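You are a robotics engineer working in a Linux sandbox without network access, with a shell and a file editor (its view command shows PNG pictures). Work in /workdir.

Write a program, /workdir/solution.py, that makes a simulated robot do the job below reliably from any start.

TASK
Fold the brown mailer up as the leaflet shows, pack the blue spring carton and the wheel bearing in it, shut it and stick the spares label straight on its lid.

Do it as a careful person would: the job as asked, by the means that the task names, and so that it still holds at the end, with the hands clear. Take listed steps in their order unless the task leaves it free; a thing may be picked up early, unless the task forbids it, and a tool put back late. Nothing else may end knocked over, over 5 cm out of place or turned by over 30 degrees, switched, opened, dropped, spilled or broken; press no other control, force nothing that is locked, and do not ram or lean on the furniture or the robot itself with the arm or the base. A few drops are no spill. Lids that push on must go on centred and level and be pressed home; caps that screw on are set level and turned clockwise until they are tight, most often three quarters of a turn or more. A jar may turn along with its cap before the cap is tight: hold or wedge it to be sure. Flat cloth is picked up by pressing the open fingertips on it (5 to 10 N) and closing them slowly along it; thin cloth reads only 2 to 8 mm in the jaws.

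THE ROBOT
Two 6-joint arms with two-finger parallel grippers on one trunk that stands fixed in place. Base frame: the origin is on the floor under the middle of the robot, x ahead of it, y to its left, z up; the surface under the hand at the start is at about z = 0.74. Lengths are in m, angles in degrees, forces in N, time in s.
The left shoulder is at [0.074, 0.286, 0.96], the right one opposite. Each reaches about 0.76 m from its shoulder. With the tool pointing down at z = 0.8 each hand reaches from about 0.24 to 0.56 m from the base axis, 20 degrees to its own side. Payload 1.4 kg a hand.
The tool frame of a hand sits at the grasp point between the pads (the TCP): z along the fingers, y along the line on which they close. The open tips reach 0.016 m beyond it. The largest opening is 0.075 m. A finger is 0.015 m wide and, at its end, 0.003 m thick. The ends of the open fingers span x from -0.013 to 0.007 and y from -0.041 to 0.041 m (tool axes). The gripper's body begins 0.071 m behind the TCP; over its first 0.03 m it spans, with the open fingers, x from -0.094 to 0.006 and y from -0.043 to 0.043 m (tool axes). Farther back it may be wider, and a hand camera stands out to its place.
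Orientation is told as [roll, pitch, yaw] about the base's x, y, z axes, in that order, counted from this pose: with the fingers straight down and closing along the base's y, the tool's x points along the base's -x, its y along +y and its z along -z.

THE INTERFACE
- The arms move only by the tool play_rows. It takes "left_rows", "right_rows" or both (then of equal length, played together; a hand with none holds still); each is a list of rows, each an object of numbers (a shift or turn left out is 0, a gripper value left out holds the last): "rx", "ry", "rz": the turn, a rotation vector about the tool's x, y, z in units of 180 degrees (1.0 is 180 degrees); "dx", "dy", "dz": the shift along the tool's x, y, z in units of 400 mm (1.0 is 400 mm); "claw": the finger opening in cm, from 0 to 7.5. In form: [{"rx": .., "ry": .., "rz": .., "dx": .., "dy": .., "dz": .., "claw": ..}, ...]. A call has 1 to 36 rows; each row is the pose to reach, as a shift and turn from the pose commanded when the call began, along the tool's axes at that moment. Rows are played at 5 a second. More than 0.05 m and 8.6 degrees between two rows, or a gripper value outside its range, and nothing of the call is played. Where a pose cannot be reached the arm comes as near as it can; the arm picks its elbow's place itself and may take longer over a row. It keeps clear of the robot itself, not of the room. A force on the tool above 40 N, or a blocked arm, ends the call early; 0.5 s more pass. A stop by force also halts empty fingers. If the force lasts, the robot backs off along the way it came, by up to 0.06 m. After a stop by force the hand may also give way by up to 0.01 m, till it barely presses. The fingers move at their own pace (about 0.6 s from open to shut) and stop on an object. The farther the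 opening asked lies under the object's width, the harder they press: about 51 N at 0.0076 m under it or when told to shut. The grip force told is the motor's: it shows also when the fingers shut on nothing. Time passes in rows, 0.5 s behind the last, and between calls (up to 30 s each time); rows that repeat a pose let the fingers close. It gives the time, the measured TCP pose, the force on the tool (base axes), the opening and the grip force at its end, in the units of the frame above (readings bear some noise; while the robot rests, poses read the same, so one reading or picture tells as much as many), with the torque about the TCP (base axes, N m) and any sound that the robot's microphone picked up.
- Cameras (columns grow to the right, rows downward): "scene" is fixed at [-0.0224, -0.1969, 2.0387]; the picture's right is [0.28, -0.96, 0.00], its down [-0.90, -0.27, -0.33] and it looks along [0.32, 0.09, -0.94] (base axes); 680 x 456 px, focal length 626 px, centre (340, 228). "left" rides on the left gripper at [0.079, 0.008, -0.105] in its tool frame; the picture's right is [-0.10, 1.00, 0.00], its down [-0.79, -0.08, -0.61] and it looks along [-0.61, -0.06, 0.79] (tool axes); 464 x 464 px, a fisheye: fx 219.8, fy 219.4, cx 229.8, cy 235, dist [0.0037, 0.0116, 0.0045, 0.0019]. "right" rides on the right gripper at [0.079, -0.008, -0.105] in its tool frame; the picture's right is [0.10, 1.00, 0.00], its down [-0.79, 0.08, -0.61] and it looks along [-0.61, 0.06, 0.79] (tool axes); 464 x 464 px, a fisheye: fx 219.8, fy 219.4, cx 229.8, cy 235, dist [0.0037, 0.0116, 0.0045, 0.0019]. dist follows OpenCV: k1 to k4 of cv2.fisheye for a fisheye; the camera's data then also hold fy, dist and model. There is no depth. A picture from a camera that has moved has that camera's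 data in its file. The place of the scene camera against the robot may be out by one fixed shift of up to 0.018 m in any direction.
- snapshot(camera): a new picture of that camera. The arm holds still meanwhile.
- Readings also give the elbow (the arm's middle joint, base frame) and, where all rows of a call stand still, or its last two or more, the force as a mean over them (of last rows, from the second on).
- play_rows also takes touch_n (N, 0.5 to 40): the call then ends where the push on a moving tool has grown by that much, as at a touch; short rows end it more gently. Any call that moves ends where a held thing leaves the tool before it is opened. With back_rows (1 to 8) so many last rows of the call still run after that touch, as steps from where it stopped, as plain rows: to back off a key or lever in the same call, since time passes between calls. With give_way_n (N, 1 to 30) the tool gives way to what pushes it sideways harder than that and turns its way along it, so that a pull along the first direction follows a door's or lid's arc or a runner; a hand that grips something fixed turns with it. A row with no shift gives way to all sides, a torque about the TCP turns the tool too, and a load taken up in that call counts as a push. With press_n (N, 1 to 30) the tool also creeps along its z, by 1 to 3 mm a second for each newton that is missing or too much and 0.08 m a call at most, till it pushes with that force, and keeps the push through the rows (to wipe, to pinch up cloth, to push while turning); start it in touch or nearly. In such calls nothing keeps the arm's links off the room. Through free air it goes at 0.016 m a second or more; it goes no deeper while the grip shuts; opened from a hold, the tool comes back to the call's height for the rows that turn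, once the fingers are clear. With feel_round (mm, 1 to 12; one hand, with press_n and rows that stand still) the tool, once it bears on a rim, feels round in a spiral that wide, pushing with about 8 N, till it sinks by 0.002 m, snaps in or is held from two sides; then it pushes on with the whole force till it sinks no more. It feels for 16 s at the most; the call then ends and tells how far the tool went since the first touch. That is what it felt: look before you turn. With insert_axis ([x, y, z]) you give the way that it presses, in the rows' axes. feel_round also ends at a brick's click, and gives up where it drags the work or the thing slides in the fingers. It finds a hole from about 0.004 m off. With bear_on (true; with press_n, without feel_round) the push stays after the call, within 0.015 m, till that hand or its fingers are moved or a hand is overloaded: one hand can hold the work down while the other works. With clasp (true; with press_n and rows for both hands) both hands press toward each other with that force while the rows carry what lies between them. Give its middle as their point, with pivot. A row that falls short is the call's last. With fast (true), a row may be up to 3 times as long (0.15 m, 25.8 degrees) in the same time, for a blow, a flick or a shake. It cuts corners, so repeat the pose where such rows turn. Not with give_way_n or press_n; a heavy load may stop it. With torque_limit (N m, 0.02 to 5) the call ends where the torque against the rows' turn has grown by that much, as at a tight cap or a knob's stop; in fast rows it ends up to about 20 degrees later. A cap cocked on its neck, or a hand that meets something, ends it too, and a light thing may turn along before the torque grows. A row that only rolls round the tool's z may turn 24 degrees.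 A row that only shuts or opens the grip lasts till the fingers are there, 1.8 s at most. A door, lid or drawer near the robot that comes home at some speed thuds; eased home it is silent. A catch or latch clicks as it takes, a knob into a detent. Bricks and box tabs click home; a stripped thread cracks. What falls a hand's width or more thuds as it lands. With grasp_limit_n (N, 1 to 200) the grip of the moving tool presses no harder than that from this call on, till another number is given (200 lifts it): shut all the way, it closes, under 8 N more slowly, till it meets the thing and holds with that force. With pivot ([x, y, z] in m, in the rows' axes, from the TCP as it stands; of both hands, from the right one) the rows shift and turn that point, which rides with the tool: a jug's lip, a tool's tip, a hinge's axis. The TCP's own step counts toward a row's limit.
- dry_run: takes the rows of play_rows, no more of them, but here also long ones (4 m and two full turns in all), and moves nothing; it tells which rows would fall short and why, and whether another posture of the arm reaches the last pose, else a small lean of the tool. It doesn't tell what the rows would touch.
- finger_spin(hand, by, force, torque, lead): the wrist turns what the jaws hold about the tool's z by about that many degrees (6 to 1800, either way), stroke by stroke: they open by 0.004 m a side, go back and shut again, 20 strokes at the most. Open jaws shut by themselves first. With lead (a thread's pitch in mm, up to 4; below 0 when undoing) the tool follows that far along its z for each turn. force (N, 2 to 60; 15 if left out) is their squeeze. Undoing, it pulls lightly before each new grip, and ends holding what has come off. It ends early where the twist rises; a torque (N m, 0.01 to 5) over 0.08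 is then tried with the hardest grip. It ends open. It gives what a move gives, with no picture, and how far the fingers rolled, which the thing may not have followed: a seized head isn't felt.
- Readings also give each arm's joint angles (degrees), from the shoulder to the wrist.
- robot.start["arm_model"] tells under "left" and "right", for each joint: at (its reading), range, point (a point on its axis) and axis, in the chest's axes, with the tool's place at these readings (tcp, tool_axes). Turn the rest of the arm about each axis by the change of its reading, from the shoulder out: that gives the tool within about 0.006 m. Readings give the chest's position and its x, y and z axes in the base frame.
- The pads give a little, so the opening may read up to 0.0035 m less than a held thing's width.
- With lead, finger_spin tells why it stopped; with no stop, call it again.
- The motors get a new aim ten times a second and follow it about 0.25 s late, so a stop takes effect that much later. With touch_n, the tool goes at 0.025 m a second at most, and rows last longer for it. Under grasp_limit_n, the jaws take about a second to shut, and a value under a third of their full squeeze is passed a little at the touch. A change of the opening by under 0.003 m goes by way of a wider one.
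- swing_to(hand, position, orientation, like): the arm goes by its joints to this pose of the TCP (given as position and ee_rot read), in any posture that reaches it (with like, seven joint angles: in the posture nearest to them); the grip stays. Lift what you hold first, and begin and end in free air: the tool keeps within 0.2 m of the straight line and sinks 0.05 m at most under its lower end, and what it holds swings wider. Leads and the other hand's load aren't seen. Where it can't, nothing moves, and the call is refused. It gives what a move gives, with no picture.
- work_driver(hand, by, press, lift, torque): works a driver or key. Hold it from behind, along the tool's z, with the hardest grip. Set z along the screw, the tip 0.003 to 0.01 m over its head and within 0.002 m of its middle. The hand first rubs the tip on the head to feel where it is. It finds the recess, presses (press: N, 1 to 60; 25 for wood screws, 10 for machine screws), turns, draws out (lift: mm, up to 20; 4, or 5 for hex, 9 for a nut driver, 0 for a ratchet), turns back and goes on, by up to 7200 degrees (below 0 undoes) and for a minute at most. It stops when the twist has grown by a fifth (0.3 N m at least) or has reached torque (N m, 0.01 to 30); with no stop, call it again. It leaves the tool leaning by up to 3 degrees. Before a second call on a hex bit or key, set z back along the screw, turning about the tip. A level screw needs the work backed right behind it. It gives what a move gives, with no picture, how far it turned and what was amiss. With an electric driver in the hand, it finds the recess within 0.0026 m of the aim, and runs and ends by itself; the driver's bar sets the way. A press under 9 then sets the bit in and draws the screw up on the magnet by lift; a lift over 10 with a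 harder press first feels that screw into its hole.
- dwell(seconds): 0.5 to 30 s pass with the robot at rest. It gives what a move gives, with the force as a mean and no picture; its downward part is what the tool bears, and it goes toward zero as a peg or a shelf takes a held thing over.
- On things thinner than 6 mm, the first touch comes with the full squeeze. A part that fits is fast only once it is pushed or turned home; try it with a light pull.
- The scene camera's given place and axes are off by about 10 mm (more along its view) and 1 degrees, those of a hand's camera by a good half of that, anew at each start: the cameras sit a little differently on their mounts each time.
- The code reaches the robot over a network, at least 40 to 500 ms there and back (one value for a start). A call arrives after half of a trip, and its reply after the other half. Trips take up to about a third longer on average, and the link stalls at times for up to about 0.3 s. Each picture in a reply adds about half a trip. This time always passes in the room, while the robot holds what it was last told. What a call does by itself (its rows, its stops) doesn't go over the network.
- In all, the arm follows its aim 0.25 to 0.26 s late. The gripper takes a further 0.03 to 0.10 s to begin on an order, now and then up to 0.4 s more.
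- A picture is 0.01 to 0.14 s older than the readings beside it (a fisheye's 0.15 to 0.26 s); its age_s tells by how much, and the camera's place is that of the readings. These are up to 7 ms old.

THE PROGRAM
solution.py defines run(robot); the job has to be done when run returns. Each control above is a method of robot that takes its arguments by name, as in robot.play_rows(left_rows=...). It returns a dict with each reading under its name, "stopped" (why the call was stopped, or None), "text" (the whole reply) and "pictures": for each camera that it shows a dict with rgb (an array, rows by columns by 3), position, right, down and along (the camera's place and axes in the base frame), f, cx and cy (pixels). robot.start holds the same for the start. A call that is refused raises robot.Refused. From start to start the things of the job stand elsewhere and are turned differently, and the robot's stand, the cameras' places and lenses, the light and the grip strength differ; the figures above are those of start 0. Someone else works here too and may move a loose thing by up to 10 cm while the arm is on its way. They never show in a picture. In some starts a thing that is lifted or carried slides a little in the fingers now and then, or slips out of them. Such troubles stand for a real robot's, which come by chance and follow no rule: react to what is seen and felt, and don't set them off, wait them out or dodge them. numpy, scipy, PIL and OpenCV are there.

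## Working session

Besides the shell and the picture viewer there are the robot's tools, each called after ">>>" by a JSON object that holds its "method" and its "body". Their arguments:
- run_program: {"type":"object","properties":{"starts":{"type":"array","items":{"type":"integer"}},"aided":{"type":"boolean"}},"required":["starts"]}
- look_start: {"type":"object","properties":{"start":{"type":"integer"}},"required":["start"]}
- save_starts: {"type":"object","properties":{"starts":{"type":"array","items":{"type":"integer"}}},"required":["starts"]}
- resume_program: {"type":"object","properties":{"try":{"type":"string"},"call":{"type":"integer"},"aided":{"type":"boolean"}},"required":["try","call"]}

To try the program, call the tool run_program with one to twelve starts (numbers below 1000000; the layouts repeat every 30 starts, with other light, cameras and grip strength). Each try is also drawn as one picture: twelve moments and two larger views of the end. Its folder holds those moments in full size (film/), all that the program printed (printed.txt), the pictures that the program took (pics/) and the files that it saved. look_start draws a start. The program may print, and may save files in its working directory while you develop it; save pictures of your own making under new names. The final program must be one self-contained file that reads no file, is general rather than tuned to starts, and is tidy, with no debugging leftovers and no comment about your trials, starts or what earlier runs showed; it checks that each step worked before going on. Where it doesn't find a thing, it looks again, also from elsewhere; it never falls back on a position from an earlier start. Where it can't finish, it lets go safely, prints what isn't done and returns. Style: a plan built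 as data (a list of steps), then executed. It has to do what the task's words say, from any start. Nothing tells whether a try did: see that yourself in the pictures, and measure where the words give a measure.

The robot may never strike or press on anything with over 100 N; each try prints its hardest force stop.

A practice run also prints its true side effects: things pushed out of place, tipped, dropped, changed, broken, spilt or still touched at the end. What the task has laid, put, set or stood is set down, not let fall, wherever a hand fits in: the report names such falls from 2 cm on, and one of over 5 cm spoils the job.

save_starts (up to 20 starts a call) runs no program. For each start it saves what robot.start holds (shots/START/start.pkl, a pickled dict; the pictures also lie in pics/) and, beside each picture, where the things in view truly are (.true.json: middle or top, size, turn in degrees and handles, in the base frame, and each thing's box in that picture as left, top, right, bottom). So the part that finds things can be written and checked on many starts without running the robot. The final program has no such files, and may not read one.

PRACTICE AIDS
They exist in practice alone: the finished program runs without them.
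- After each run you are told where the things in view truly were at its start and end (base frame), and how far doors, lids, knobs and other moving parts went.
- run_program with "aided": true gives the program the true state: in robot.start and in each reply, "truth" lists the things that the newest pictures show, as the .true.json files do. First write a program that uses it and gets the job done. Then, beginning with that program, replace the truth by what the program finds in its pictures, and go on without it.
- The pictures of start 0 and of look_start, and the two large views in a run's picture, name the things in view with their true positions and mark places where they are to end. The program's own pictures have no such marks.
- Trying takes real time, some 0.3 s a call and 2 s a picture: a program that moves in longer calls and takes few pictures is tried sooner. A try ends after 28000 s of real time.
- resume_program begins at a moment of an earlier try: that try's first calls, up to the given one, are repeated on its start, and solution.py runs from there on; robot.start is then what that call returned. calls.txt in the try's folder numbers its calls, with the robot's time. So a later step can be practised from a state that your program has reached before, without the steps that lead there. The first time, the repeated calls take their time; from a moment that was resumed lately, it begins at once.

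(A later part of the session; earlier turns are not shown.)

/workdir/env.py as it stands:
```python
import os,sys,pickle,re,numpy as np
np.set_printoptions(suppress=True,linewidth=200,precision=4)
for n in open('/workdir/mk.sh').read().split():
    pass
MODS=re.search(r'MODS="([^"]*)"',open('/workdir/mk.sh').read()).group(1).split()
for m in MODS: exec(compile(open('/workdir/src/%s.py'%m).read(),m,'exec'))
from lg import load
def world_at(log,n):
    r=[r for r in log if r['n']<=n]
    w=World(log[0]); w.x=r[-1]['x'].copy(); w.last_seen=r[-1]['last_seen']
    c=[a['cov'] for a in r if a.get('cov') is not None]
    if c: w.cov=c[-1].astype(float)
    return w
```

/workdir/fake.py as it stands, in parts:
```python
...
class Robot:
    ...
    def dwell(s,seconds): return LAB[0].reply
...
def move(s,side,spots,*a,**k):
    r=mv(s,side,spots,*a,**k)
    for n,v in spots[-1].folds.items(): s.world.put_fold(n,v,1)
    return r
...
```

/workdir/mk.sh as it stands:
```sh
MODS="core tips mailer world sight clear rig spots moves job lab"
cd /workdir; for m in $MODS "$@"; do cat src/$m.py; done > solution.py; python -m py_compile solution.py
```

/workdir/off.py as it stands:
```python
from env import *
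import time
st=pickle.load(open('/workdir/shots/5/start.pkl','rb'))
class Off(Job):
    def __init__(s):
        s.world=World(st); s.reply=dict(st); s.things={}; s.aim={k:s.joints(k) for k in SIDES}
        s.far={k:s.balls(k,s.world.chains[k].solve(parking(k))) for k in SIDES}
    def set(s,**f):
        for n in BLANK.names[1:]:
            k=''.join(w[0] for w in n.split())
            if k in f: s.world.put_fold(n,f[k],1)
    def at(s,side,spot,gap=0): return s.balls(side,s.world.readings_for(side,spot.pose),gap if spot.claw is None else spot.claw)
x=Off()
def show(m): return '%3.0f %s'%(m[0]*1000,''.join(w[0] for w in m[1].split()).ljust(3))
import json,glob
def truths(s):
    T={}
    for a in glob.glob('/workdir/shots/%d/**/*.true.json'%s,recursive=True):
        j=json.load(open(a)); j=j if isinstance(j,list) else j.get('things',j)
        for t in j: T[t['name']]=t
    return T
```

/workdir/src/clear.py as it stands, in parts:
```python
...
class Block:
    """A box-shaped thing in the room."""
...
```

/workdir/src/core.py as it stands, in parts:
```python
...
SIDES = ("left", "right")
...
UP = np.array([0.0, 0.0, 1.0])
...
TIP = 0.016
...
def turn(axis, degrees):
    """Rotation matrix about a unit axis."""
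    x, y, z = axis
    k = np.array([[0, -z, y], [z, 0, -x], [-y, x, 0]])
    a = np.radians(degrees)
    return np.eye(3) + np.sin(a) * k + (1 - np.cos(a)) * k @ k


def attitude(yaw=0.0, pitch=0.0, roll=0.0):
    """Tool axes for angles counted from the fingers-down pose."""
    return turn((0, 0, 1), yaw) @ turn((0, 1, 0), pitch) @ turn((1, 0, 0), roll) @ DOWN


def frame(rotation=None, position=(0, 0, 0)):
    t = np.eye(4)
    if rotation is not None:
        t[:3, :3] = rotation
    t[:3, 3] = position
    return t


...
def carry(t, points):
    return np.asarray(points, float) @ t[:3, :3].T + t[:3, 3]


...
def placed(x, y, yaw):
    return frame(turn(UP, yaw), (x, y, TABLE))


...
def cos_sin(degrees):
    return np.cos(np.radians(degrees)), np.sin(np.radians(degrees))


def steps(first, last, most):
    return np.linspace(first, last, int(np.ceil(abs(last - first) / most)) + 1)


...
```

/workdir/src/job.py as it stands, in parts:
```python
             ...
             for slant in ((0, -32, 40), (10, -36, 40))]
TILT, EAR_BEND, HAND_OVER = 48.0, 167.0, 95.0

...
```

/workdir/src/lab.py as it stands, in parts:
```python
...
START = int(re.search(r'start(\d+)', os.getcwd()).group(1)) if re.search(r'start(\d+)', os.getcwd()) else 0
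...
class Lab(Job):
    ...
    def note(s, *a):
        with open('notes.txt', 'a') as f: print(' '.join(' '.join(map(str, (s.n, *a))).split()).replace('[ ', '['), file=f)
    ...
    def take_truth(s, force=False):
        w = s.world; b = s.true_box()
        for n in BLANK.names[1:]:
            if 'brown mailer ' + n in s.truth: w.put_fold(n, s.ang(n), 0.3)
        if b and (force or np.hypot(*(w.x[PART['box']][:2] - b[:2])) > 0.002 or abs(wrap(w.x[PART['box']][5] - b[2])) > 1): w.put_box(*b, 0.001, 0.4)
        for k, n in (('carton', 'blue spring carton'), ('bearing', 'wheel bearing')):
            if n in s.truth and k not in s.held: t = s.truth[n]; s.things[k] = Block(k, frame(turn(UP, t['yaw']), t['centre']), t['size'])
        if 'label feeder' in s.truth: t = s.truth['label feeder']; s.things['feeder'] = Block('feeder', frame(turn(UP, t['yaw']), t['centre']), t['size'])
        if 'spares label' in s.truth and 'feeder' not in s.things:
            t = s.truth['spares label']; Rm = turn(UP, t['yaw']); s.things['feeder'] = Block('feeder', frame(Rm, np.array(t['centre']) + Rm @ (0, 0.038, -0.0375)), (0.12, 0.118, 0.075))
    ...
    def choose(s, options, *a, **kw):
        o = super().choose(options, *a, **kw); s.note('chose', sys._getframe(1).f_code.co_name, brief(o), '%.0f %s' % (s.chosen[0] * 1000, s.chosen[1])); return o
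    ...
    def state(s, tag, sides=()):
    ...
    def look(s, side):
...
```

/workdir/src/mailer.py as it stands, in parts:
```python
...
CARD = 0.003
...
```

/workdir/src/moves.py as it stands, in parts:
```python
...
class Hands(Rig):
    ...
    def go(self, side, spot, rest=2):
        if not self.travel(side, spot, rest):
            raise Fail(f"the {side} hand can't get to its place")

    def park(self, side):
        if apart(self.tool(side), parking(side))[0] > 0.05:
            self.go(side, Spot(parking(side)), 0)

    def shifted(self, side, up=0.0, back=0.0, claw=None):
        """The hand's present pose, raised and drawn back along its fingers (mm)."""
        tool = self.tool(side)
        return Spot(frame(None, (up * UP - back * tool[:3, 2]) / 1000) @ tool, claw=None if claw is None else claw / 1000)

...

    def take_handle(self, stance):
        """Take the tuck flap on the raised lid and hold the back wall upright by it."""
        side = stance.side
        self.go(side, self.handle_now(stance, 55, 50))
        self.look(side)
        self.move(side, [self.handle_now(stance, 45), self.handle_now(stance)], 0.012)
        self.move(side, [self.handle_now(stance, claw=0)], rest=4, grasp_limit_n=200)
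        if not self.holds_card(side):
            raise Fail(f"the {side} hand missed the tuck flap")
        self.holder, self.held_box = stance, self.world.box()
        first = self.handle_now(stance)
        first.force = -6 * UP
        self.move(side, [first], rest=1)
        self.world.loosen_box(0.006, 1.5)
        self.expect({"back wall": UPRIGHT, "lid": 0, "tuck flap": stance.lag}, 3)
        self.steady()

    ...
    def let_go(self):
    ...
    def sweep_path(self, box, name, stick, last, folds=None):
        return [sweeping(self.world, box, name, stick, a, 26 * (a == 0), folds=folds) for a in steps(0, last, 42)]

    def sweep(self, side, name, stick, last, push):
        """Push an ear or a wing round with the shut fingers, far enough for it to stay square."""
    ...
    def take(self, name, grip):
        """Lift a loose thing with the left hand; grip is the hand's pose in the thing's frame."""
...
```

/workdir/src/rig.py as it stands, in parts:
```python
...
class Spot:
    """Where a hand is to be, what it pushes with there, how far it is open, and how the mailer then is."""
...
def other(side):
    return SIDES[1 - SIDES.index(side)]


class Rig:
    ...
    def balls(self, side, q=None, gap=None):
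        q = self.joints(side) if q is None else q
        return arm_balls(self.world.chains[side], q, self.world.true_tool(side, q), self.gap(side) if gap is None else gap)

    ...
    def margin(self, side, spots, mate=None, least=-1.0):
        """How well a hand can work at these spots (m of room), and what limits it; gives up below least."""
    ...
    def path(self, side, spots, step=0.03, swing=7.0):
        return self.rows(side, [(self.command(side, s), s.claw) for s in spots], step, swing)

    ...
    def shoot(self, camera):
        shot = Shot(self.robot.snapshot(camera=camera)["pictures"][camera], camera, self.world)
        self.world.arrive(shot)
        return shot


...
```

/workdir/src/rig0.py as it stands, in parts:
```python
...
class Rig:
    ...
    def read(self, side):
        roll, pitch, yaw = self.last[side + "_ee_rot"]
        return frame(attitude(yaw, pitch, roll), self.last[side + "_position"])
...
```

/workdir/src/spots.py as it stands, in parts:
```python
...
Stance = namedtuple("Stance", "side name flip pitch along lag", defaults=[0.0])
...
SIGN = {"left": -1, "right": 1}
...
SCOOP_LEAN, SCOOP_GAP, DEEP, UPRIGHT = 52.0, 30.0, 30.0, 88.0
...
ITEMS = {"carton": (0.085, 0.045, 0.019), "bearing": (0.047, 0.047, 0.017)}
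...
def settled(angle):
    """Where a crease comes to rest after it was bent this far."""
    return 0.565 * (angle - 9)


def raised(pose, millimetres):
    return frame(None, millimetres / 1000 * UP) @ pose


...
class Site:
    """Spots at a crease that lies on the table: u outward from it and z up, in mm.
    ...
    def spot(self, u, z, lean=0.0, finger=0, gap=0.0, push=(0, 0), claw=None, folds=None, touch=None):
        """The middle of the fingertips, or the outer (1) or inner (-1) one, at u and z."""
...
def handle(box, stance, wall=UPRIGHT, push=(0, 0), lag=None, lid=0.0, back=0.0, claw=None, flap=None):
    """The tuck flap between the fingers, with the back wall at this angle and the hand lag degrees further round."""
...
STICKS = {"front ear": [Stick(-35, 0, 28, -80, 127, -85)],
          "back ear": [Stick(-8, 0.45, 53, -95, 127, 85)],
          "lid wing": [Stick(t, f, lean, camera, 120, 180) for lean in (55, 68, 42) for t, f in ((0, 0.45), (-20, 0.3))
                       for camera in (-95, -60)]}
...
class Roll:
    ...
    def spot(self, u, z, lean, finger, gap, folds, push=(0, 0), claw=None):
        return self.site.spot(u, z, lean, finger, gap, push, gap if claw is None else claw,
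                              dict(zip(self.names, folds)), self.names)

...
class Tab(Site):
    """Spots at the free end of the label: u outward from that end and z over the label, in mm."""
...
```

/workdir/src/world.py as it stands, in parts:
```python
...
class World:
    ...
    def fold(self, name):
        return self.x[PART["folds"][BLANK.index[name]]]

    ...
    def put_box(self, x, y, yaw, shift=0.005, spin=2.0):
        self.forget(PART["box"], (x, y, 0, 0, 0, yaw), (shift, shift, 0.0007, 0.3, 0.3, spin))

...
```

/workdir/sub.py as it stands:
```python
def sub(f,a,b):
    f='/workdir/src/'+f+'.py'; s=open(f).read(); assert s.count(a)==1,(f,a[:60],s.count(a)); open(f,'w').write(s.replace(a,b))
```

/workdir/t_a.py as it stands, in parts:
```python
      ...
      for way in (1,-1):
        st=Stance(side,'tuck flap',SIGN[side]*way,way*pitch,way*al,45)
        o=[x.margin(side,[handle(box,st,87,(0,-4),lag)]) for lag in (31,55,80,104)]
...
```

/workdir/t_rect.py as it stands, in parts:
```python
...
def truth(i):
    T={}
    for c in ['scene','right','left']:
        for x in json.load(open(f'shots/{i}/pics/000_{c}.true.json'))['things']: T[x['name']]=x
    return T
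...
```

View /workdir/v/a.png

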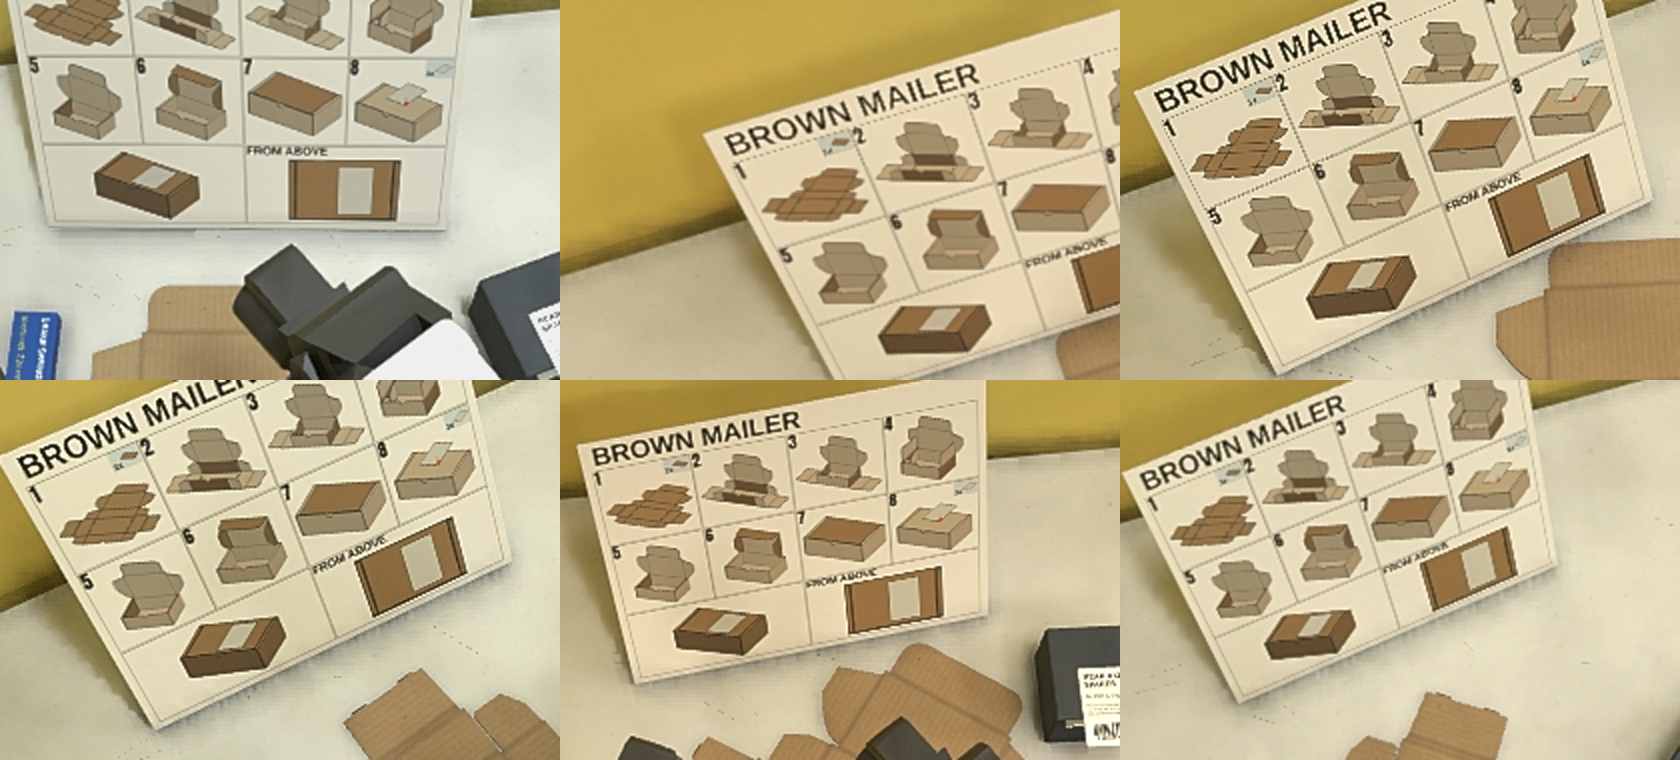

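```bash
cd /workdir; cat > v/t1.py <<'E'
import sys; sys.path.insert(0,'/workdir')
from off import *
L,R=SIDES
x.set(fw=86,bw=87,l=0,tf=31,lfe=90,lbe=90,low=90,lwt=81,liw=99,rfe=90,rbe=90,row=90,rwt=81,riw=99)
for P in [(.43,.0,-90),(.43,.04,-90),(.46,.0,-90),(.46,.04,-90),(.49,0,-90),(.40,0,-90),(.46,.04,-80),(.46,.04,-100)]:
    b=placed(*P); x.world.put_box(*P); print(P)
    for side,flip in ((R,1),(L,-1)):
        o=[]
        for pitch in (45,55,65,75,85):
            st=Stance(side,'tuck flap',flip,pitch,58,31)
            o.append('%d:'%pitch+' '.join(show(x.margin(side,[handle(b,st,lag=l,push=(0,-4))])) for l in (31,104)))
        print('  ',side[0],' | '.join(o))
    for side in SIDES:
        o=[]
        for stick in STICKS['lid wing']:
            o.append(show(x.margin(side,x.sweep_path(b,side+' lid wing',stick,167))))
        print('   wing',side[0],' '.join(o))
E
python v/t1.py
```

```text
(0.43, 0.0, -90)
   r 45: 29 j6  -334 j4  | 55: 30 j6  -345 j4  | 65: 28 j6  -16 j4  | 75: 15 j5    0 j4  | 85:-18 j6   -0 j5 
   l 45: 29 j6  -334 j4  | 55: 30 j6  -30 j4  | 65: 28 j6  -16 j4  | 75: 15 j5    0 j4  | 85:-18 j6   -0 j5 
   wing l  17 fs   18 fs   18 tf   19 tf   20 j5   17 low  20 l    17 low   1 tf    3 tf    1 tf    2 tf 
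   wing r  17 fs   18 fs   18 tf   19 tf   20 fs   17 row  20 l    17 row   1 tf    3 tf    1 tf    2 tf 
(0.43, 0.04, -90)
   r 45: 18 j6  -341 j4  | 55: 18 j6  -352 j4  | 65: 13 j6  -10 j4  | 75: -1 j6    4 rlw | 85:-34 j6    3 rlw
   l 45: 41 llw -328 j4  | 55: 40 l   -340 j4  | 65: 28 j5  -21 j4  | 75:  8 j5   -7 j4  | 85:-11 j5  -11 j5 
   wing l  10 fs   12 fs   18 tf   19 tf    5 fs   10 fs   20 l    17 low   1 tf    3 tf    1 tf    2 tf 
   wing r  20 tf   21 l    18 tf   19 tf   20 l    17 row  20 l    17 row   1 tf    3 tf    1 tf    2 tf 
(0.46, 0.0, -90)
   r 45: 31 j6  -345 j4  | 55: 32 j6  -357 j4  | 65: 29 j6   -5 j4  | 75: 14 j5    4 rlw | 85:-16 j6   -1 j5 
   l 45: 31 j6  -32 j4  | 55: 32 j6  -19 j4  | 65: 29 j6   -5 j4  | 75: 14 j5    4 llw | 85:-16 j6   -1 j5 
   wing l  -7 fs   -7 fs   18 tf   19 tf   -7 fs   -6 fs   20 l    17 low  -7 fs   -7 fs    1 tf    2 tf 
   wing r  -7 fs   -7 fs   18 tf   19 tf   -7 fs   -6 fs   20 l    17 row  -7 fs   -7 fs    1 tf    2 tf 
(0.46, 0.04, -90)
   r 45: 20 j6  -352 j4  | 55: 20 j6  -14 j4  | 65: 15 j6    0 j4  | 75:  2 j6    4 rlw | 85:-32 j6    3 rlw
   l 45: 41 llw -340 j4  | 55: 40 l   -24 j4  | 65: 28 j5  -10 j4  | 75:  8 j5    4 llw | 85:-12 j5  -11 j5 
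   wing l  -7 fs   -7 fs   18 tf   19 tf   -7 fs   -7 fs   20 l    17 low  -7 fs   -7 fs    1 tf    2 tf 
   wing r  -7 fs   -7 fs   18 tf   19 tf    1 fs    4 fs   20 l    17 row  -7 fs   -7 fs    1 tf    2 tf 
(0.49, 0, -90)
   r 45: 32 j6  -357 j4  | 55: 33 j6   -8 j4  | 65: 31 j6    6 j4  | 75: 14 j5    4 rlw | 85:-14 j6   -2 j5 
   l 45: 32 j6  -20 j4  | 55: 33 j6   -8 j4  | 65: 31 j6    6 j4  | 75: 14 j5    4 llw | 85:-14 j6   -2 j5 
   wing l  -7 fs   -7 fs   18 tf   19 tf   -7 fs   -7 fs   20 l    17 low  -7 fs   -7 fs    1 tf    2 tf 
   wing r  -7 fs   -7 fs   18 tf   19 tf   -7 fs   -7 fs   20 l    17 row  -7 fs   -7 fs    1 tf    2 tf 
(0.4, 0, -90)
   r 45: 27 j6  -321 j4  | 55: 28 j6  -334 j4  | 65: 26 j6  -347 j4  | 75: 15 j6  -10 j4  | 85:-21 j6    1 j5 
   l 45: 27 j6  -321 j4  | 55: 28 j6  -334 j4  | 65: 26 j6  -27 j4  | 75: 15 j6  -10 j4  | 85:-21 j6    1 j5 
   wing l  20 tf   21 l    18 tf   19 tf   20 j5   17 low  20 l    17 low   1 tf    3 tf    1 tf    2 tf 
   wing r  20 tf   21 l    18 tf   19 tf   20 j5   17 row  20 l    17 row   1 tf    3 tf    1 tf    2 tf 
(0.46, 0.04, -80)
   r 45: 41 rlw -15 j4  | 55: 40 l    -3 j4  | 65: 29 j5   10 j4  | 75:  8 j5    4 rlw | 85:-11 j5  -11 j5 
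   l 45: 20 j6  -330 j4  | 55: 20 j6  -342 j4  | 65: 16 j6  -20 j4  | 75:  3 j6   -3 j4  | 85:-31 j6    3 llw
   wing l  20 tf   21 l    18 tf   19 tf   20 l    17 low  20 l    17 low   1 tf    3 tf    1 tf    2 tf 
   wing r  -7 fs   -7 fs    6 fs   12 fs   -7 fs   -7 fs   20 l    17 row  -7 fs   -7 fs   -7 fs   -7 fs 
(0.46, 0.04, -100)
   r 45: -0 j6  -343 j4  | 55: -2 j6  -353 j4  | 65: -8 j6  -11 j4  | 75:-21 j6    4 rlw | 85:-47 j6    3 rlw
   l 45: 41 llw -26 j4  | 55: 40 l   -16 j4  | 65: 21 j5   -6 j4  | 75:  2 j5  -11 j5  | 85:-63 j4  -205 j4 
   wing l -15 j4  -16 j4    0 fs    9 fs  -31 j4  -32 j4   17 fs   17 low  -9 j4   -9 j4   -7 fs   -7 fs 
   wing r  20 tf   21 l    18 tf   19 tf   20 l    17 row  20 l    17 row   1 tf    3 tf    1 tf    2 tf 
```

```bash
cd /workdir; cat > v/t2.py <<'E'
import sys; sys.path.insert(0,'/workdir')
from off import *
L,R=SIDES
x.set(fw=88,bw=88,l=92,tf=90,lfe=90,lbe=90,low=90,lwt=81,liw=99,rfe=90,rbe=90,row=90,rwt=81,riw=99,llw=90,rlw=90)
for P in [(.46,.04,-80),(.44,.04,-88),(.46,.08,-70)]:
    b=placed(*P); x.world.put_box(*P); G=b@frame(None,(.017,0,.0625)); print(P)
    for f in (-1,1):
        print('  ',f,' '.join('%d:'%p+show(x.margin(R,[Tab(G,Stance(R,'lid',f,p,0)).spot(-11,z,50,claw=16) for z in (8,80)])) for p in (-45,-30,-15,0,15,30,45,60)))
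x.world.put_box(.46,.3,-80)
for s in range(30):
    t=truths(s).get('spares label')
    if not t: print(s,'none'); continue
    P=frame(turn(UP,t['yaw']),t['centre']); x.things={'feeder':Block('feeder',P@frame(None,(0,.038,-.0375)),(.12,.118,.075))}; x.things={}
    o=[]
    for f in (-1,1):
        for p in (-45,-30,-15,0,15,30,45,60):
            m=max((x.margin(R,[Tab(P,Stance(R,'label',f,p,0)).spot(u,z,l,claw=30) for u,z in ((22,22*cos_sin(l)[0]),(-11,0),(15,30))])[0],l) for l in (35,48,60))
            o.append('%2d'%m[1] if m[0]>.008 else ' .')
        o.append('|')
    print('%2d'%s,np.round(t['centre'][:2],2),t['yaw'],' '.join(o))
E
python v/t2.py
```

```text
(0.46, 0.04, -80)
   -1 -45:-113 j6  -30:-56 j6  -15:-17 j6  0:  7 j6  15: 16 tf  30: 14 tf  45:  6 rwt 60:  3 rfe
   1 -45: 16 tf  -30: 17 tf  -15: 17 tf  0: 17 tf  15: 16 tf  30: 14 tf  45:-33 j4  60:-79 j4 
(0.44, 0.04, -88)
   -1 -45:-148 j6  -30:-99 j6  -15:-52 j6  0:-19 j6  15:  1 j6  30: 13 j6  45:  6 rwt 60:  3 rfe
   1 -45: 16 tf  -30: 17 tf  -15: 17 tf  0: 17 tf  15: 16 tf  30: -1 fs  45:-57 j4  60:-92 j4 
(0.46, 0.08, -70)
   -1 -45:-77 j6  -30:-25 j6  -15:  5 j6  0: 17 tf  15: 16 tf  30: 14 tf  45:  6 rwt 60:  3 rfe
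   1 -45: 16 tf  -30: 17 tf  -15: 17 tf  0: 17 tf  15: 16 tf  30: 14 tf  45: -8 j4  60:-63 j4 
 0 [ 0.43 -0.4 ] -70.0  . 35 35 35 35 48  .  . |  .  .  .  .  .  .  .  . |
 1 [ 0.56 -0.28] -59.0 35 35 35 35 35 48  .  . |  .  .  .  . 60 48 48 35 |
 2 [ 0.58 -0.4 ] -110.0  . 60 60 48 35 35 35 35 | 48 35 35 35 35 35 48  . |
 3 [ 0.47 -0.31] -59.0 35 35 35 35 35 35  .  . |  .  .  .  .  .  . 35 35 |
 4 [ 0.38 -0.36] -53.0  .  . 35 35 35 35  .  . |  .  .  .  .  .  .  .  . |
 5 [ 0.41 -0.23] -107.0  .  .  .  .  .  .  . 35 |  .  . 35 35 35 35 48  . |
 6 [ 0.39 -0.39] -65.0  .  . 35 35 35 35  .  . |  .  .  .  .  .  .  .  . |
 7 [ 0.49 -0.37] -75.0 35 35 35 35 35 35 48  . |  .  .  . 48 35 35 35 35 |
 8 [ 0.56 -0.33] -93.0 60 48 35 35 35 35 35 35 | 60 48 35 35 35 35 35 35 |
 9 [ 0.29 -0.42] -98.0  .  .  .  .  .  .  .  . |  .  .  .  .  .  .  . 48 |
10 [ 0.56 -0.42] -81.0 35 35 35 35 35 48 60  . |  .  .  . 60 48 48 48 35 |
11 [ 0.52 -0.24] -58.0 35 35 35 35 35 35 48  . |  .  .  . 60 35 35 35 35 |
12 [ 0.58 -0.24] -82.0 60 48 35 35 35 35 35 48 | 60 60 48 35 35 35 35 35 |
13 [ 0.38 -0.4 ] -92.0  .  .  . 35 35 35 35 35 |  .  .  .  .  .  . 35 35 |
14 [ 0.35 -0.35] -118.0  .  .  .  .  .  .  .  . |  .  .  . 35 35 35 35 35 |
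15 [ 0.52 -0.36] -66.0 35 35 35 35 35 48  .  . |  .  .  .  . 48 48 48 35 |
16 [ 0.38 -0.37] -108.0  .  .  .  .  . 35 35 35 |  .  .  .  . 35 35 35 35 |
17 [ 0.32 -0.32] -96.0  .  .  .  .  .  .  . 35 |  .  .  .  .  . 35 35 35 |
18 [ 0.42 -0.22] -93.0  .  .  . 35  . 35 35 35 |  .  . 35 35 35 35 35  . |
19 [ 0.55 -0.45] -101.0 60 35 35 35 35 35 35 48 |  . 60 48 35 35 35 35 35 |
20 [ 0.48 -0.23] -106.0  .  .  .  . 35 35 35 35 | 35 35 35 35 35 35 48  . |
21 [ 0.49 -0.32] -109.0  .  . 48 35 35 35 35 35 | 35 35 35 35 35 35 35  . |
22 [ 0.5  -0.16] -80.0  . 60 35 35 35 35 35 35 | 35 35 35 35 35 35 35 48 |
23 [ 0.35 -0.26] -73.0  .  .  .  . 35 35 35 35 |  .  .  .  .  .  . 35 35 |
24 [ 0.48 -0.43] -51.0 35 35 35 35 48  .  .  . |  .  .  .  .  .  .  .  . |
25 [ 0.46 -0.33] -58.0  . 35 35 35 35 48  .  . |  .  .  .  .  .  .  . 35 |
26 [ 0.4  -0.39] -125.0  .  .  .  .  .  . 35 35 |  .  . 35 35 35 35 35  . |
27 [ 0.64 -0.2 ] -68.0 35 35 35 35 48 48 60  . |  . 60 60 60 60 35 35 35 |
28 [ 0.62 -0.2 ] -113.0  .  .  .  . 60 60 60 60 | 35 35 35 48 60  .  .  . |
29 [ 0.44 -0.38] -115.0  .  . 35 35 35 35 35 35 | 35 35 35 35 35 35 35 48 |
```

```bash
cd /workdir; python - <<'E'
from sub import sub
sub('spots','''def grip_on(name, yaw, pitch):''','''def straddling(box, stance, wall, lid, flap, front, back, clear=0.0, push=0.0):
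    """One fingertip on the tuck flap and one on the lid, each so far (mm) from the crease between the two.

    The one on the lid stands off by clear, and the one on the flap pushes.
    """
    up, along, over = (np.array(cos_sin(a)) for a in (wall, wall + lid, wall + lid + flap))
    crease = (0, 1.5) + 59.2 * up + 109.3 * along
    on_lid = crease - back * along + (1.5 + clear) * along[::-1] * (1, -1)
    on_flap = crease + front * over + 1.5 * over[::-1] * (1, -1)
    span = on_lid - on_flap
    gap = np.linalg.norm(span)
    return Site(box, stance._replace(name="back wall")).spot(
        *on_flap, -np.degrees(np.arctan2(span[1], span[0])), -1, gap, push * over[::-1] * (-1, 1), gap,
        {"back wall": wall, "lid": lid, "tuck flap": flap}, ("lid", "tuck flap", "front wall", "back wall"))


def grip_on(name, yaw, pitch):''')
sub('spots','''LABEL = (0.06, 0.09)''','''PACKED = {"carton": (-0.029, 0.005), "bearing": (0.031, 0.005)}
LABEL, LABEL_PLACE = (0.06, 0.09), (0.017, 0.0, 0.0622)''')
E
cat > v/t3.py <<'E'
import sys; sys.path.insert(0,'/workdir')
from off import *
L,R=SIDES
x.set(fw=86,bw=87,l=0,tf=53,lfe=90,lbe=90,low=90,lwt=81,liw=99,rfe=90,rbe=90,row=90,rwt=81,riw=99,llw=90,rlw=90)
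W=[(0,45,36,-25,20,0),(0,80,36,-6,12,2.5),(0,106,36,9,8,4.7),(15,106,38,16,0,4.4),(40,106,40,24,0,4.4),(60,106,44,30,0,4),(70,100,36,30,0,4)]
for P in [(.46,.04,-80),(.44,.04,-88)]:
    b=placed(*P); x.world.put_box(*P); print(P)
    for side in SIDES:
      for f in (-1,1):
        for p in (-30,-15,0,15,30,45):
            st=Stance(side,'lid',f,p,0); ms=[x.margin(side,[straddling(b,st,87,*w)]) for w in W]
            if min(ms)[0]>0: print('  ',side[0],f,p,' '.join(map(show,ms)))
print([ (round(straddling(b,st,87,*w).claw*1000), round(np.degrees(np.arccos(-straddling(b,st._replace(pitch=0),87,*w).pose[2,2])))) for w in W])
E
python v/t3.py
```

```text
(0.46, 0.04, -80)
(0.44, 0.04, -88)
   l -1 30  16 j6   15 j6   14 j6   10 j6    7 j6    9 j6    7 j6 
   l -1 45  17 j6   16 j6   16 j6   12 j6    9 l     4 l     9 l  
[(46, 5), (49, 5), (45, 4), (39, 2), (43, 17), (48, 33), (45, 33)]
```

```bash
cd /workdir; sed -i 's/if min(ms)\[0\]>0: print/if min(ms)[0]>-.02: print/' v/t3.py; sed -i 's/for P in .*/for P in [(.46,.04,-80),(.44,0,-90),(.44,.0,-100)]:/' v/t3.py; python v/t3.py
```

```text
(0.46, 0.04, -80)
   l -1 30  -0 j6   -1 j6   -2 j6   -7 j6  -10 j6   -7 j6   -8 j6 
   l -1 45  -3 j6   -4 j6   -4 j6   -8 j6   -8 j6   -1 j6   -2 j6 
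   l 1 -30  -7 fs   -1 fs   12 fs   34 l    31 l    31 l    35 l  
   l 1 -15 -15 j4  -13 j4   -8 j4   16 fs   50 s    49 s    42 llw
   r -1 -30  -7 fs   -7 fs   -7 fs   -3 fs   31 l    31 l    35 l  
   r -1 -15 -16 j4  -14 j4   -9 j4   -7 fs   49 s    48 s    42 rlw
   r 1 15 -19 j4  -18 j4  -11 j4    8 fs   10 j6   10 j6    9 j6 
   r 1 30  -8 j4   -7 fs   -7 fs   20 j6   17 j6   14 l    18 l  
   r 1 45  -7 fs   -5 fs    6 fs   15 l     9 l     4 l     9 l  
(0.44, 0, -90)
   l -1 30  10 j6    9 j6    8 j6    4 j6    1 j6    3 j6    2 j6 
   l -1 45   9 j6    8 j6    7 j6    4 j6    3 j6    4 l     8 j6 
   l 1 -30  -7 fs   -7 fs   -3 fs   34 l    31 l    31 l    35 l  
   l 1 -15 -16 j4  -14 j4   -9 j4    8 fs   49 s    49 s    42 llw
   r -1 -30  -7 fs   -7 fs   -3 fs   34 l    31 l    31 l    35 l  
   r -1 -15 -16 j4  -14 j4   -9 j4    7 fs   49 s    49 s    42 rlw
   r 1 30  10 j6    9 j6    8 j6    4 j6    1 j6    3 j6    2 j6 
   r 1 45   9 j6    8 j6    7 j6    4 j6    3 j6    4 l     8 j6 
(0.44, 0.0, -100)
   l -1 30 -14 j4    2 fs   14 fs   20 llw  19 l    14 l    18 l  
   l -1 45   8 fs   20 l    16 l    15 l     9 l     4 l     9 l  
   l 1 -30 -12 j4  -10 j4   -7 fs   31 fs   31 l    31 l    35 l  
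   r -1 -30  -7 fs    3 fs   16 fs   34 l    31 l    31 l    35 l  
   r -1 -15 -13 j4  -10 j4   -7 fs   11 fs   49 s    49 s    42 rlw
[(46, 5), (49, 5), (45, 4), (39, 2), (43, 17), (48, 33), (45, 33)]
```

```bash
cd /workdir; cat > v/t1.py <<'E'
import sys; sys.path.insert(0,'/workdir')
from off import *
L,R=SIDES
x.set(fw=86,bw=87,l=0,tf=31,lfe=90,lbe=90,low=90,lwt=81,liw=99,rfe=90,rbe=90,row=90,rwt=81,riw=99)
for P in [(.43,.0,-90),(.43,.035,-89),(.44,.04,-88),(.44,.06,-88),(.46,.04,-88)]:
    b=placed(*P); x.world.put_box(*P); print(P)
    for side,flip in ((R,1),(L,-1)):
        o=[]
        for pitch in (50,56,62,68,74):
            st=Stance(side,'tuck flap',flip,pitch,58,31)
            o.append('%d:'%pitch+' '.join(show(x.margin(side,[handle(b,st,87,lag=l,lid=d,push=(0,-6))])) for l,d in ((31,0),(104,-12),(104,-20))))
        print('  ',side[0],' | '.join(o))
E
python v/t1.py
```

```text
(0.43, 0.0, -90)
   r 50: 30 j6    5 j4   30 rlw | 56: 30 j6   10 j4   23 rlw | 62: 29 j6   15 rlw  15 rlw | 68: 25 j6    8 rlw   8 rlw | 74: 17 j5    3 rlw   3 rlw
   l 50: 30 j6    5 j4   30 llw | 56: 30 j6   10 j4   23 llw | 62: 29 j6   15 llw  15 llw | 68: 25 j6    8 llw   8 llw | 74: 17 j5    3 llw   3 llw
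(0.43, 0.035, -89)
   r 50: 22 j6    9 j4   30 rlw | 56: 21 j6   14 j4   23 rlw | 62: 19 j6   15 rlw  15 rlw | 68: 14 j6    8 rlw   8 rlw | 74:  6 j6    3 rlw   3 rlw
   l 50: 39 s     1 j4   29 j4  | 56: 39 s     8 j4   23 llw | 62: 37 j5   14 j4   15 llw | 68: 24 j5    8 llw   8 llw | 74: 12 j5    3 llw   3 llw
(0.44, 0.04, -88)
   r 50: 23 j6   14 j4   30 rlw | 56: 23 j6   20 j4   23 rlw | 62: 20 j6   15 rlw  15 rlw | 68: 16 j6    8 rlw   8 rlw | 74:  8 j6    3 rlw   3 rlw
   l 50: 38 s     3 j4   30 llw | 56: 39 s    10 j4   23 llw | 62: 37 j5   15 llw  15 llw | 68: 24 j5    8 llw   8 llw | 74: 12 j5    3 llw   3 llw
(0.44, 0.06, -88)
   r 50: 18 j6   16 j4   30 rlw | 56: 17 j6   21 j4   23 rlw | 62: 14 j6   15 rlw  15 rlw | 68:  9 j6    8 rlw   8 rlw | 74:  0 j6    3 rlw   3 rlw
   l 50: 39 s     3 j4   30 llw | 56: 39 l     9 j4   23 llw | 62: 34 j5   15 llw  15 llw | 68: 21 j5    8 llw   8 llw | 74:  9 j5    3 llw   3 llw
(0.46, 0.04, -88)
   r 50: 25 j6   21 j4   30 rlw | 56: 24 j6   23 rlw  23 rlw | 62: 22 j6   15 rlw  15 rlw | 68: 18 j6    8 rlw   8 rlw | 74:  9 j6    3 rlw   3 rlw
   l 50: 38 s    11 j4   30 llw | 56: 38 s    17 j4   23 llw | 62: 37 j5   15 llw  15 llw | 68: 24 j5    8 llw   8 llw | 74: 12 j5    3 llw   3 llw
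```

```bash
cd /workdir; python - <<'E'
from sub import sub
s=open('src/spots.py').read()
a=s.index('def straddling'); b=s.index('def grip_on')
s=s[:a]+'''def on_lid(wall, lid, back, clear=0.0):
    """The point over the lid's outside, so far back from the tuck flap's crease: u and z from the back wall's foot."""
    along = np.array(cos_sin(wall + lid))
    return (0, 1.5) + 59.2 * np.array(cos_sin(wall)) + (109.3 - back) * along + (1.5 + clear) * along[::-1] * (1, -1)


def straddling(box, stance, wall, lid, flap, front, back, clear=0.0, push=0.0):
    """One fingertip pushing on the tuck flap and one on the lid, each so far (mm) from the crease between the two."""
    over = np.array(cos_sin(wall + lid + flap))
    inward = over[::-1] * (-1, 1)
    tip = on_lid(wall, lid, 0, -1.5) + front * over - 1.5 * inward
    span = on_lid(wall, lid, back, clear) - tip
    gap = np.linalg.norm(span)
    return Site(box, stance).spot(*tip, -np.degrees(np.arctan2(span[1], span[0])), -1, gap, push * inward, gap,
                                  {"back wall": wall, "lid": lid, "tuck flap": flap}, ("lid", "tuck flap", "front wall"))


def lowering(box, stance, wall, lid, lean, gap, clear=0.0, press=0.0):
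    """One fingertip on the lid, near its front, and the other before the mailer."""
    return Site(box, stance).spot(*on_lid(wall, lid, 28, clear), -lean, 1, gap, (0, -press), gap,
                                  {"back wall": wall, "lid": lid, "tuck flap": 92}, ("lid", "tuck flap", "front wall"))


def dabbing(label, yaw, x, y, height, press=0.0):
    """The shut fingers on a point of the label (mm from its middle)."""
    axes, point = attitude(yaw, -35), np.array([0.005, 0, TIP])
    return Spot(frame(axes, carry(label, np.array([x, y, height]) / 1000) - axes @ point), point, -press * UP, 0, touch=("lid",))


'''+s[b:]
open('src/spots.py','w').write(s)
sub('moves','''    def take_handle(self, stance):
        """Take the tuck flap on the raised lid and hold the back wall upright by it."""''','''    def take_handle(self, stance, press=6.0):
        """Take the tuck flap on the raised lid and hold the back wall upright by it."""''')
sub('moves','first.force = -6 * UP','first.force = -press * UP')
s=open('src/job.py').read()
s+='''
    def pack(self, name):
        box, thing = self.world.box(), self.things[name]

        def goal(yaw):
            return box @ frame(turn(UP, 90 - yaw), (*PACKED[name], CARD + ITEMS[name][2] / 2))

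        def judge(option, least):
            grip = grip_on(name, *option)
            spots = [Spot(thing.pose @ grip, claw=0.074, touch=()), Spot(goal(option[0]) @ grip, claw=ITEMS[name][1], touch=()),
                     Spot(raised(goal(option[0]), 68) @ grip, touch=())]
            return self.margin("left", spots, None, least)

        del self.things[name]
        option = self.choose(product((0, 180) if name == "carton" else range(0, 360, 30), (-35,)), judge, 0.015)
        self.things[name] = thing
        grip, pose = grip_on(name, *option), goal(option[0])
        self.held.add(name)
        self.note(self.take(name, grip))
        ahead = frame(None, -0.04 * box[:3, 1])
        self.move("left", [self.shifted("left", 15), Spot(ahead @ raised(pose, 74) @ grip)], 0.03, rest=2)
        self.look("left")
        box = self.world.box()
        pose = goal(option[0])
        self.move("left", [Spot(raised(pose, 70) @ grip), Spot(raised(pose, 14) @ grip)], 0.015, rest=0)
        self.move("left", [Spot(pose @ grip, force=(0, 0, -2))], 0.005, rest=2)
        self.move("left", [Spot(pose @ grip, claw=ITEMS[name][1] + 0.009)], rest=3)
        self.move("left", [Spot(raised(pose, 25) @ grip), Spot(ahead @ raised(pose, 80) @ grip)], 0.015)

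    def fold_wing(self, side):
        name, mate = f"{side} lid wing", other(side)
        self.park(side)
        self.take_handle(Stance(mate, "tuck flap", SIGN[mate], 56, 52, self.world.fold("tuck flap")), 4)
        box, held = self.world.box(), self.balls(mate)
        stick = self.choose(STICKS["lid wing"], lambda s, least: self.margin(side, self.sweep_path(box, name, s, WING_BEND), held, least), 0.017)
        self.sweep(side, name, stick, WING_BEND, 2.4)
        self.park(side)

    def bend_flap(self):
        box, stance = self.held_box, self.holder
        way = [handle(box, stance, UPRIGHT, (0, -6), lag, np.interp(lag, (40, FLAP_BEND), (0, -14))) for lag in steps(stance.lag, FLAP_BEND, 8)]
        self.move(stance.side, way, 0.015, rest=4)
        self.holder = stance._replace(lag=settled(FLAP_BEND))
        self.move(stance.side, [handle(box, self.holder, UPRIGHT, (0, -6), lid=8)], 0.015)

    def shut(self):
        wall, flap = self.world.fold("back wall"), self.world.fold("tuck flap")
        lid = self.world.fold("lid")
        side, stance = "left", Stance("left", "back wall", -1, 45, 0)

        def way(first, last):
            box = self.world.box()
            return [straddling(box, stance._replace(pitch=np.interp(w[0], (10, 50), (45, 32))), wall, *w) for w in
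                    [(lid, flap - 25, 38, -36, 18, 0), (lid, flap, 38, -24, 18, 0), (lid, 80, 38, -7, 12, 2.2),
                     (lid, 106, 38, 9, 8, 4.2), (15, 106, 38, 16, 0, 4), (28, 106, 39, 20, 0, 3.5), (40, 106, 40, 24, 0, 3.5),
                     (50, 106, 42, 27, 0, 3.5), (60, 106, 44, 30, 0, 3.5), (68, 105, 40, 30, 0, 3.5), (73, 100, 31, 30, 0, 3)][first:last]]

        self.go(side, way(0, 1)[0])
        self.look(side)
        for spot in way(1, None):
            self.move(side, [spot], 0.006, 3, rest=2)
            self.shoot("right")
        box, stance = self.world.box(), stance._replace(pitch=30)
        for w in ((75, 30, 60, 0, 1.5), (82, 22, 74, 0, 2), (92, 12, 74, 0, 2), (92, 12, 74, 0, 7), (92, 12, 74, 0, 0), (92, 12, 74, 50, 0)):
            self.move(side, [lowering(box, stance, wall, *w)], 0.006, 3, rest=2)
            self.shoot("right")
'''
s=s.replace('TILT, EAR_BEND, HAND_OVER = 48.0, 167.0, 95.0','TILT, HAND_OVER, EAR_BEND, WING_BEND, FLAP_BEND = 48.0, 95.0, 167.0, 165.0, 104.0')
open('src/job.py','w').write(s)
E
grep -n "flip" v/t1.py | head -3
cat > src/y3.py <<'E'
FAKE=False
def job(x):
    x.things['leaflet']=Block('leaflet',frame(None,(.76,.1,.84)),(.1,.32,.2))
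    x.strict=1
    x.pack('carton'); x.pack('bearing'); x.park(L); x.look('scene')
    for k in ITEMS: x.note({a:b for a,b in x.truth.get({'carton':'blue spring carton','bearing':'wheel bearing'}[k],{}).items() if a in('centre','yaw','tilt')})
    x.fold_wing(L); x.bend_flap(); x.let_go(); x.look('scene'); x.fold_wing(R); x.let_go(); x.look('scene'); x.state('wings')
    x.go(R,Spot(frame(attitude(80,-65),(.44,-.2,.86)),claw=.074))
    x.shut(); x.park(L); x.dwell(10); x.look('scene'); x.state('shut')
RESUME=lambda s:('034_start5',229)
E
sh mk.sh y3; cat > fr.py <<'E'
"""fake run from a resume point: python fr.py START"""
exec(open('/workdir/fake.py').read())
E
python fake.py 5 -v | tr '\n' ';' | cut -c1-2500
```

```text
7:    for side,flip in ((R,1),(L,-1)):
10:            st=Stance(side,'tuck flap',flip,pitch,58,31)
229 chose pack (180 -35) 14 tuck flap;231 take l;232 take l;233 take l;233 False;234 pack l;235 pack l;236 pack l;237 pack l;238 pack l;238 chose pack (0 -35) 14 tuck flap;240 take l;241 take l;242 take l;242 False;243 pack l;244 pack l;245 pack l;246 pack l;247 pack l;248 {};248 {};250 take_ha r;251 take_ha r;252 take_ha r;253 hold_do r;253 chose fold_wing (0 0.45 55 -95 120 180) 19 tuck flap;255 sweep l;256 sweep l;257 sweep l;258 sweep l;259 sweep l;261 bend_fl r;262 bend_fl r;263 hold_do r;264 let_go r;267 take_ha l;268 take_ha l;269 take_ha l;270 hold_do l;270 chose fold_wing (0 0.45 68 -95 120 180) 21 joint 5;272 sweep r;273 sweep r;274 sweep r;275 sweep r;276 sweep r;278 hold_do l;279 let_go l;279 wings;282 shut l;283 shut l;284 shut l;285 shut l;286 shut l;287 shut l;288 shut l;289 shut l;290 shut l;291 shut l;292 shut l;293 shut l;294 shut l;295 shut l;296 shut l;297 shut l;299 dwell;299 shut; sim s ~ 178 calls 299;
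```

>>> {"method": "resume_program", "body": {"try": "034_start5", "call": 229, "aided": true}}

```text
start 5: the program ran to its end; ended at 839 s after 100 calls; force stops 0; side effects: none; picture: runs/035_start5/film.png
truly, at the start (base frame, m): brown mailer middle [0.385, 0.005, 0.741], turned 9.0 degrees; blue spring carton middle [0.534, 0.252, 0.749], turned 119.0 degrees; brown mailer inside top [0.384, 0.008, 0.743], turned 9.0 degrees; wheel bearing middle [0.501, 0.423, 0.748], turned -44.0 degrees; spares label middle [0.414, -0.232, 0.815], turned -107.0 degrees; brown mailer left front ear middle [0.285, -0.097, 0.741], turned to -0.0 degrees (shut 90.0, open 0.0); brown mailer left outer wall middle [0.263, -0.015, 0.741], turned to -0.0 degrees (shut 90.0, open 0.0); brown mailer left wall top middle [0.231, -0.02, 0.741], turned to -0.0 degrees (shut 90.0, open 0.0); brown mailer left inner wall middle [0.199, -0.025, 0.741], turned to -0.0 degrees (shut 90.0, open 0.0); brown mailer front wall middle [0.398, -0.08, 0.741], turned to 0.0 degrees (shut 90.0, open 0.0); brown mailer left back ear middle [0.258, 0.07, 0.741], turned to 0.0 degrees (shut 90.0, open 0.0); label feeder middle [0.45, -0.243, 0.777], turned -107.0 degrees; brown mailer back wall middle [0.371, 0.09, 0.741], turned to -0.0 degrees (shut 90.0, open 0.0); brown mailer tuck flap middle [0.345, 0.253, 0.741], turned to -0.0 degrees (shut 90.0, open 0.0); brown mailer right front ear middle [0.511, -0.061, 0.741], turned to -0.0 degrees (shut 90.0, open 0.0); brown mailer left lid wing middle [0.255, 0.157, 0.741], turned to 0.0 degrees (shut 90.0, open 0.0)
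truly, at the end (base frame, m): brown mailer middle [0.453, 0.03, 0.741], turned -94.0 degrees; blue spring carton middle [0.454, 0.06, 0.752], turned 176.0 degrees; spares label middle [0.414, -0.232, 0.815], turned -107.0 degrees; label feeder middle [0.45, -0.243, 0.777], turned -107.0 degrees; brown mailer right wall top middle [0.447, -0.06, 0.801], turned to 81.3 degrees (shut 90.0, open 0.0); brown mailer right lid wing middle [0.447, -0.05, 0.816], turned to 93.2 degrees (shut 90.0, open 0.0); brown mailer right outer wall middle [0.446, -0.063, 0.771], turned to 89.6 degrees (shut 90.0, open 0.0); brown mailer right inner wall middle [0.447, -0.056, 0.773], turned to 97.9 degrees (shut 90.0, open 0.0); brown mailer lid middle [0.465, 0.03, 0.833], turned to 54.4 degrees (shut 90.0, open 0.0); brown mailer tuck flap middle [0.396, 0.034, 0.861], turned to 44.8 degrees (shut 90.0, open 0.0); brown mailer back wall middle [0.509, 0.027, 0.771], turned to 89.4 degrees (shut 90.0, open 0.0); brown mailer front wall middle [0.394, 0.034, 0.771], turned to 86.2 degrees (shut 90.0, open 0.0); brown mailer left lid wing middle [0.457, 0.113, 0.816], turned to 88.0 degrees (shut 90.0, open 0.0); brown mailer left wall top middle [0.458, 0.12, 0.801], turned to 80.8 degrees (shut 90.0, open 0.0); brown mailer left outer wall middle [0.459, 0.124, 0.771], turned to 89.6 degrees (shut 90.0, open 0.0); leaflet middle [0.767, 0.052, 0.873], turned -90.0 degrees
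truly, parts that move: brown mailer left front ear turns from 90 (shut) to 0 (open) degrees: -0 at the start, -0 to 89.5 on the way, 89.5 at the end; brown mailer left outer wall turns from 90 (shut) to 0 (open) degrees: -0 at the start, -0 to 89.6 on the way, 89.6 at the end; brown mailer left wall top turns from 90 (shut) to 0 (open) degrees: -0 at the start, -0 to 80.8 on the way, 80.8 at the end; brown mailer left inner wall turns from 90 (shut) to 0 (open) degrees: -0 at the start, -0 to 99.9 on the way, 98.5 at the end; brown mailer front wall turns from 90 (shut) to 0 (open) degrees: 0 at the start, 0 to 86.2 on the way, 86.2 at the end; brown mailer left back ear turns from 90 (shut) to 0 (open) degrees: 0 at the start, 0 to 89.5 on the way, 89.5 at the end; brown mailer back wall turns from 90 (shut) to 0 (open) degrees: -0 at the start, -0 to 89.4 on the way, 89.4 at the end; brown mailer tuck flap turns from 90 (shut) to 0 (open) degrees: -0 at the start, -0 to 96.8 on the way, 44.8 at the end
```

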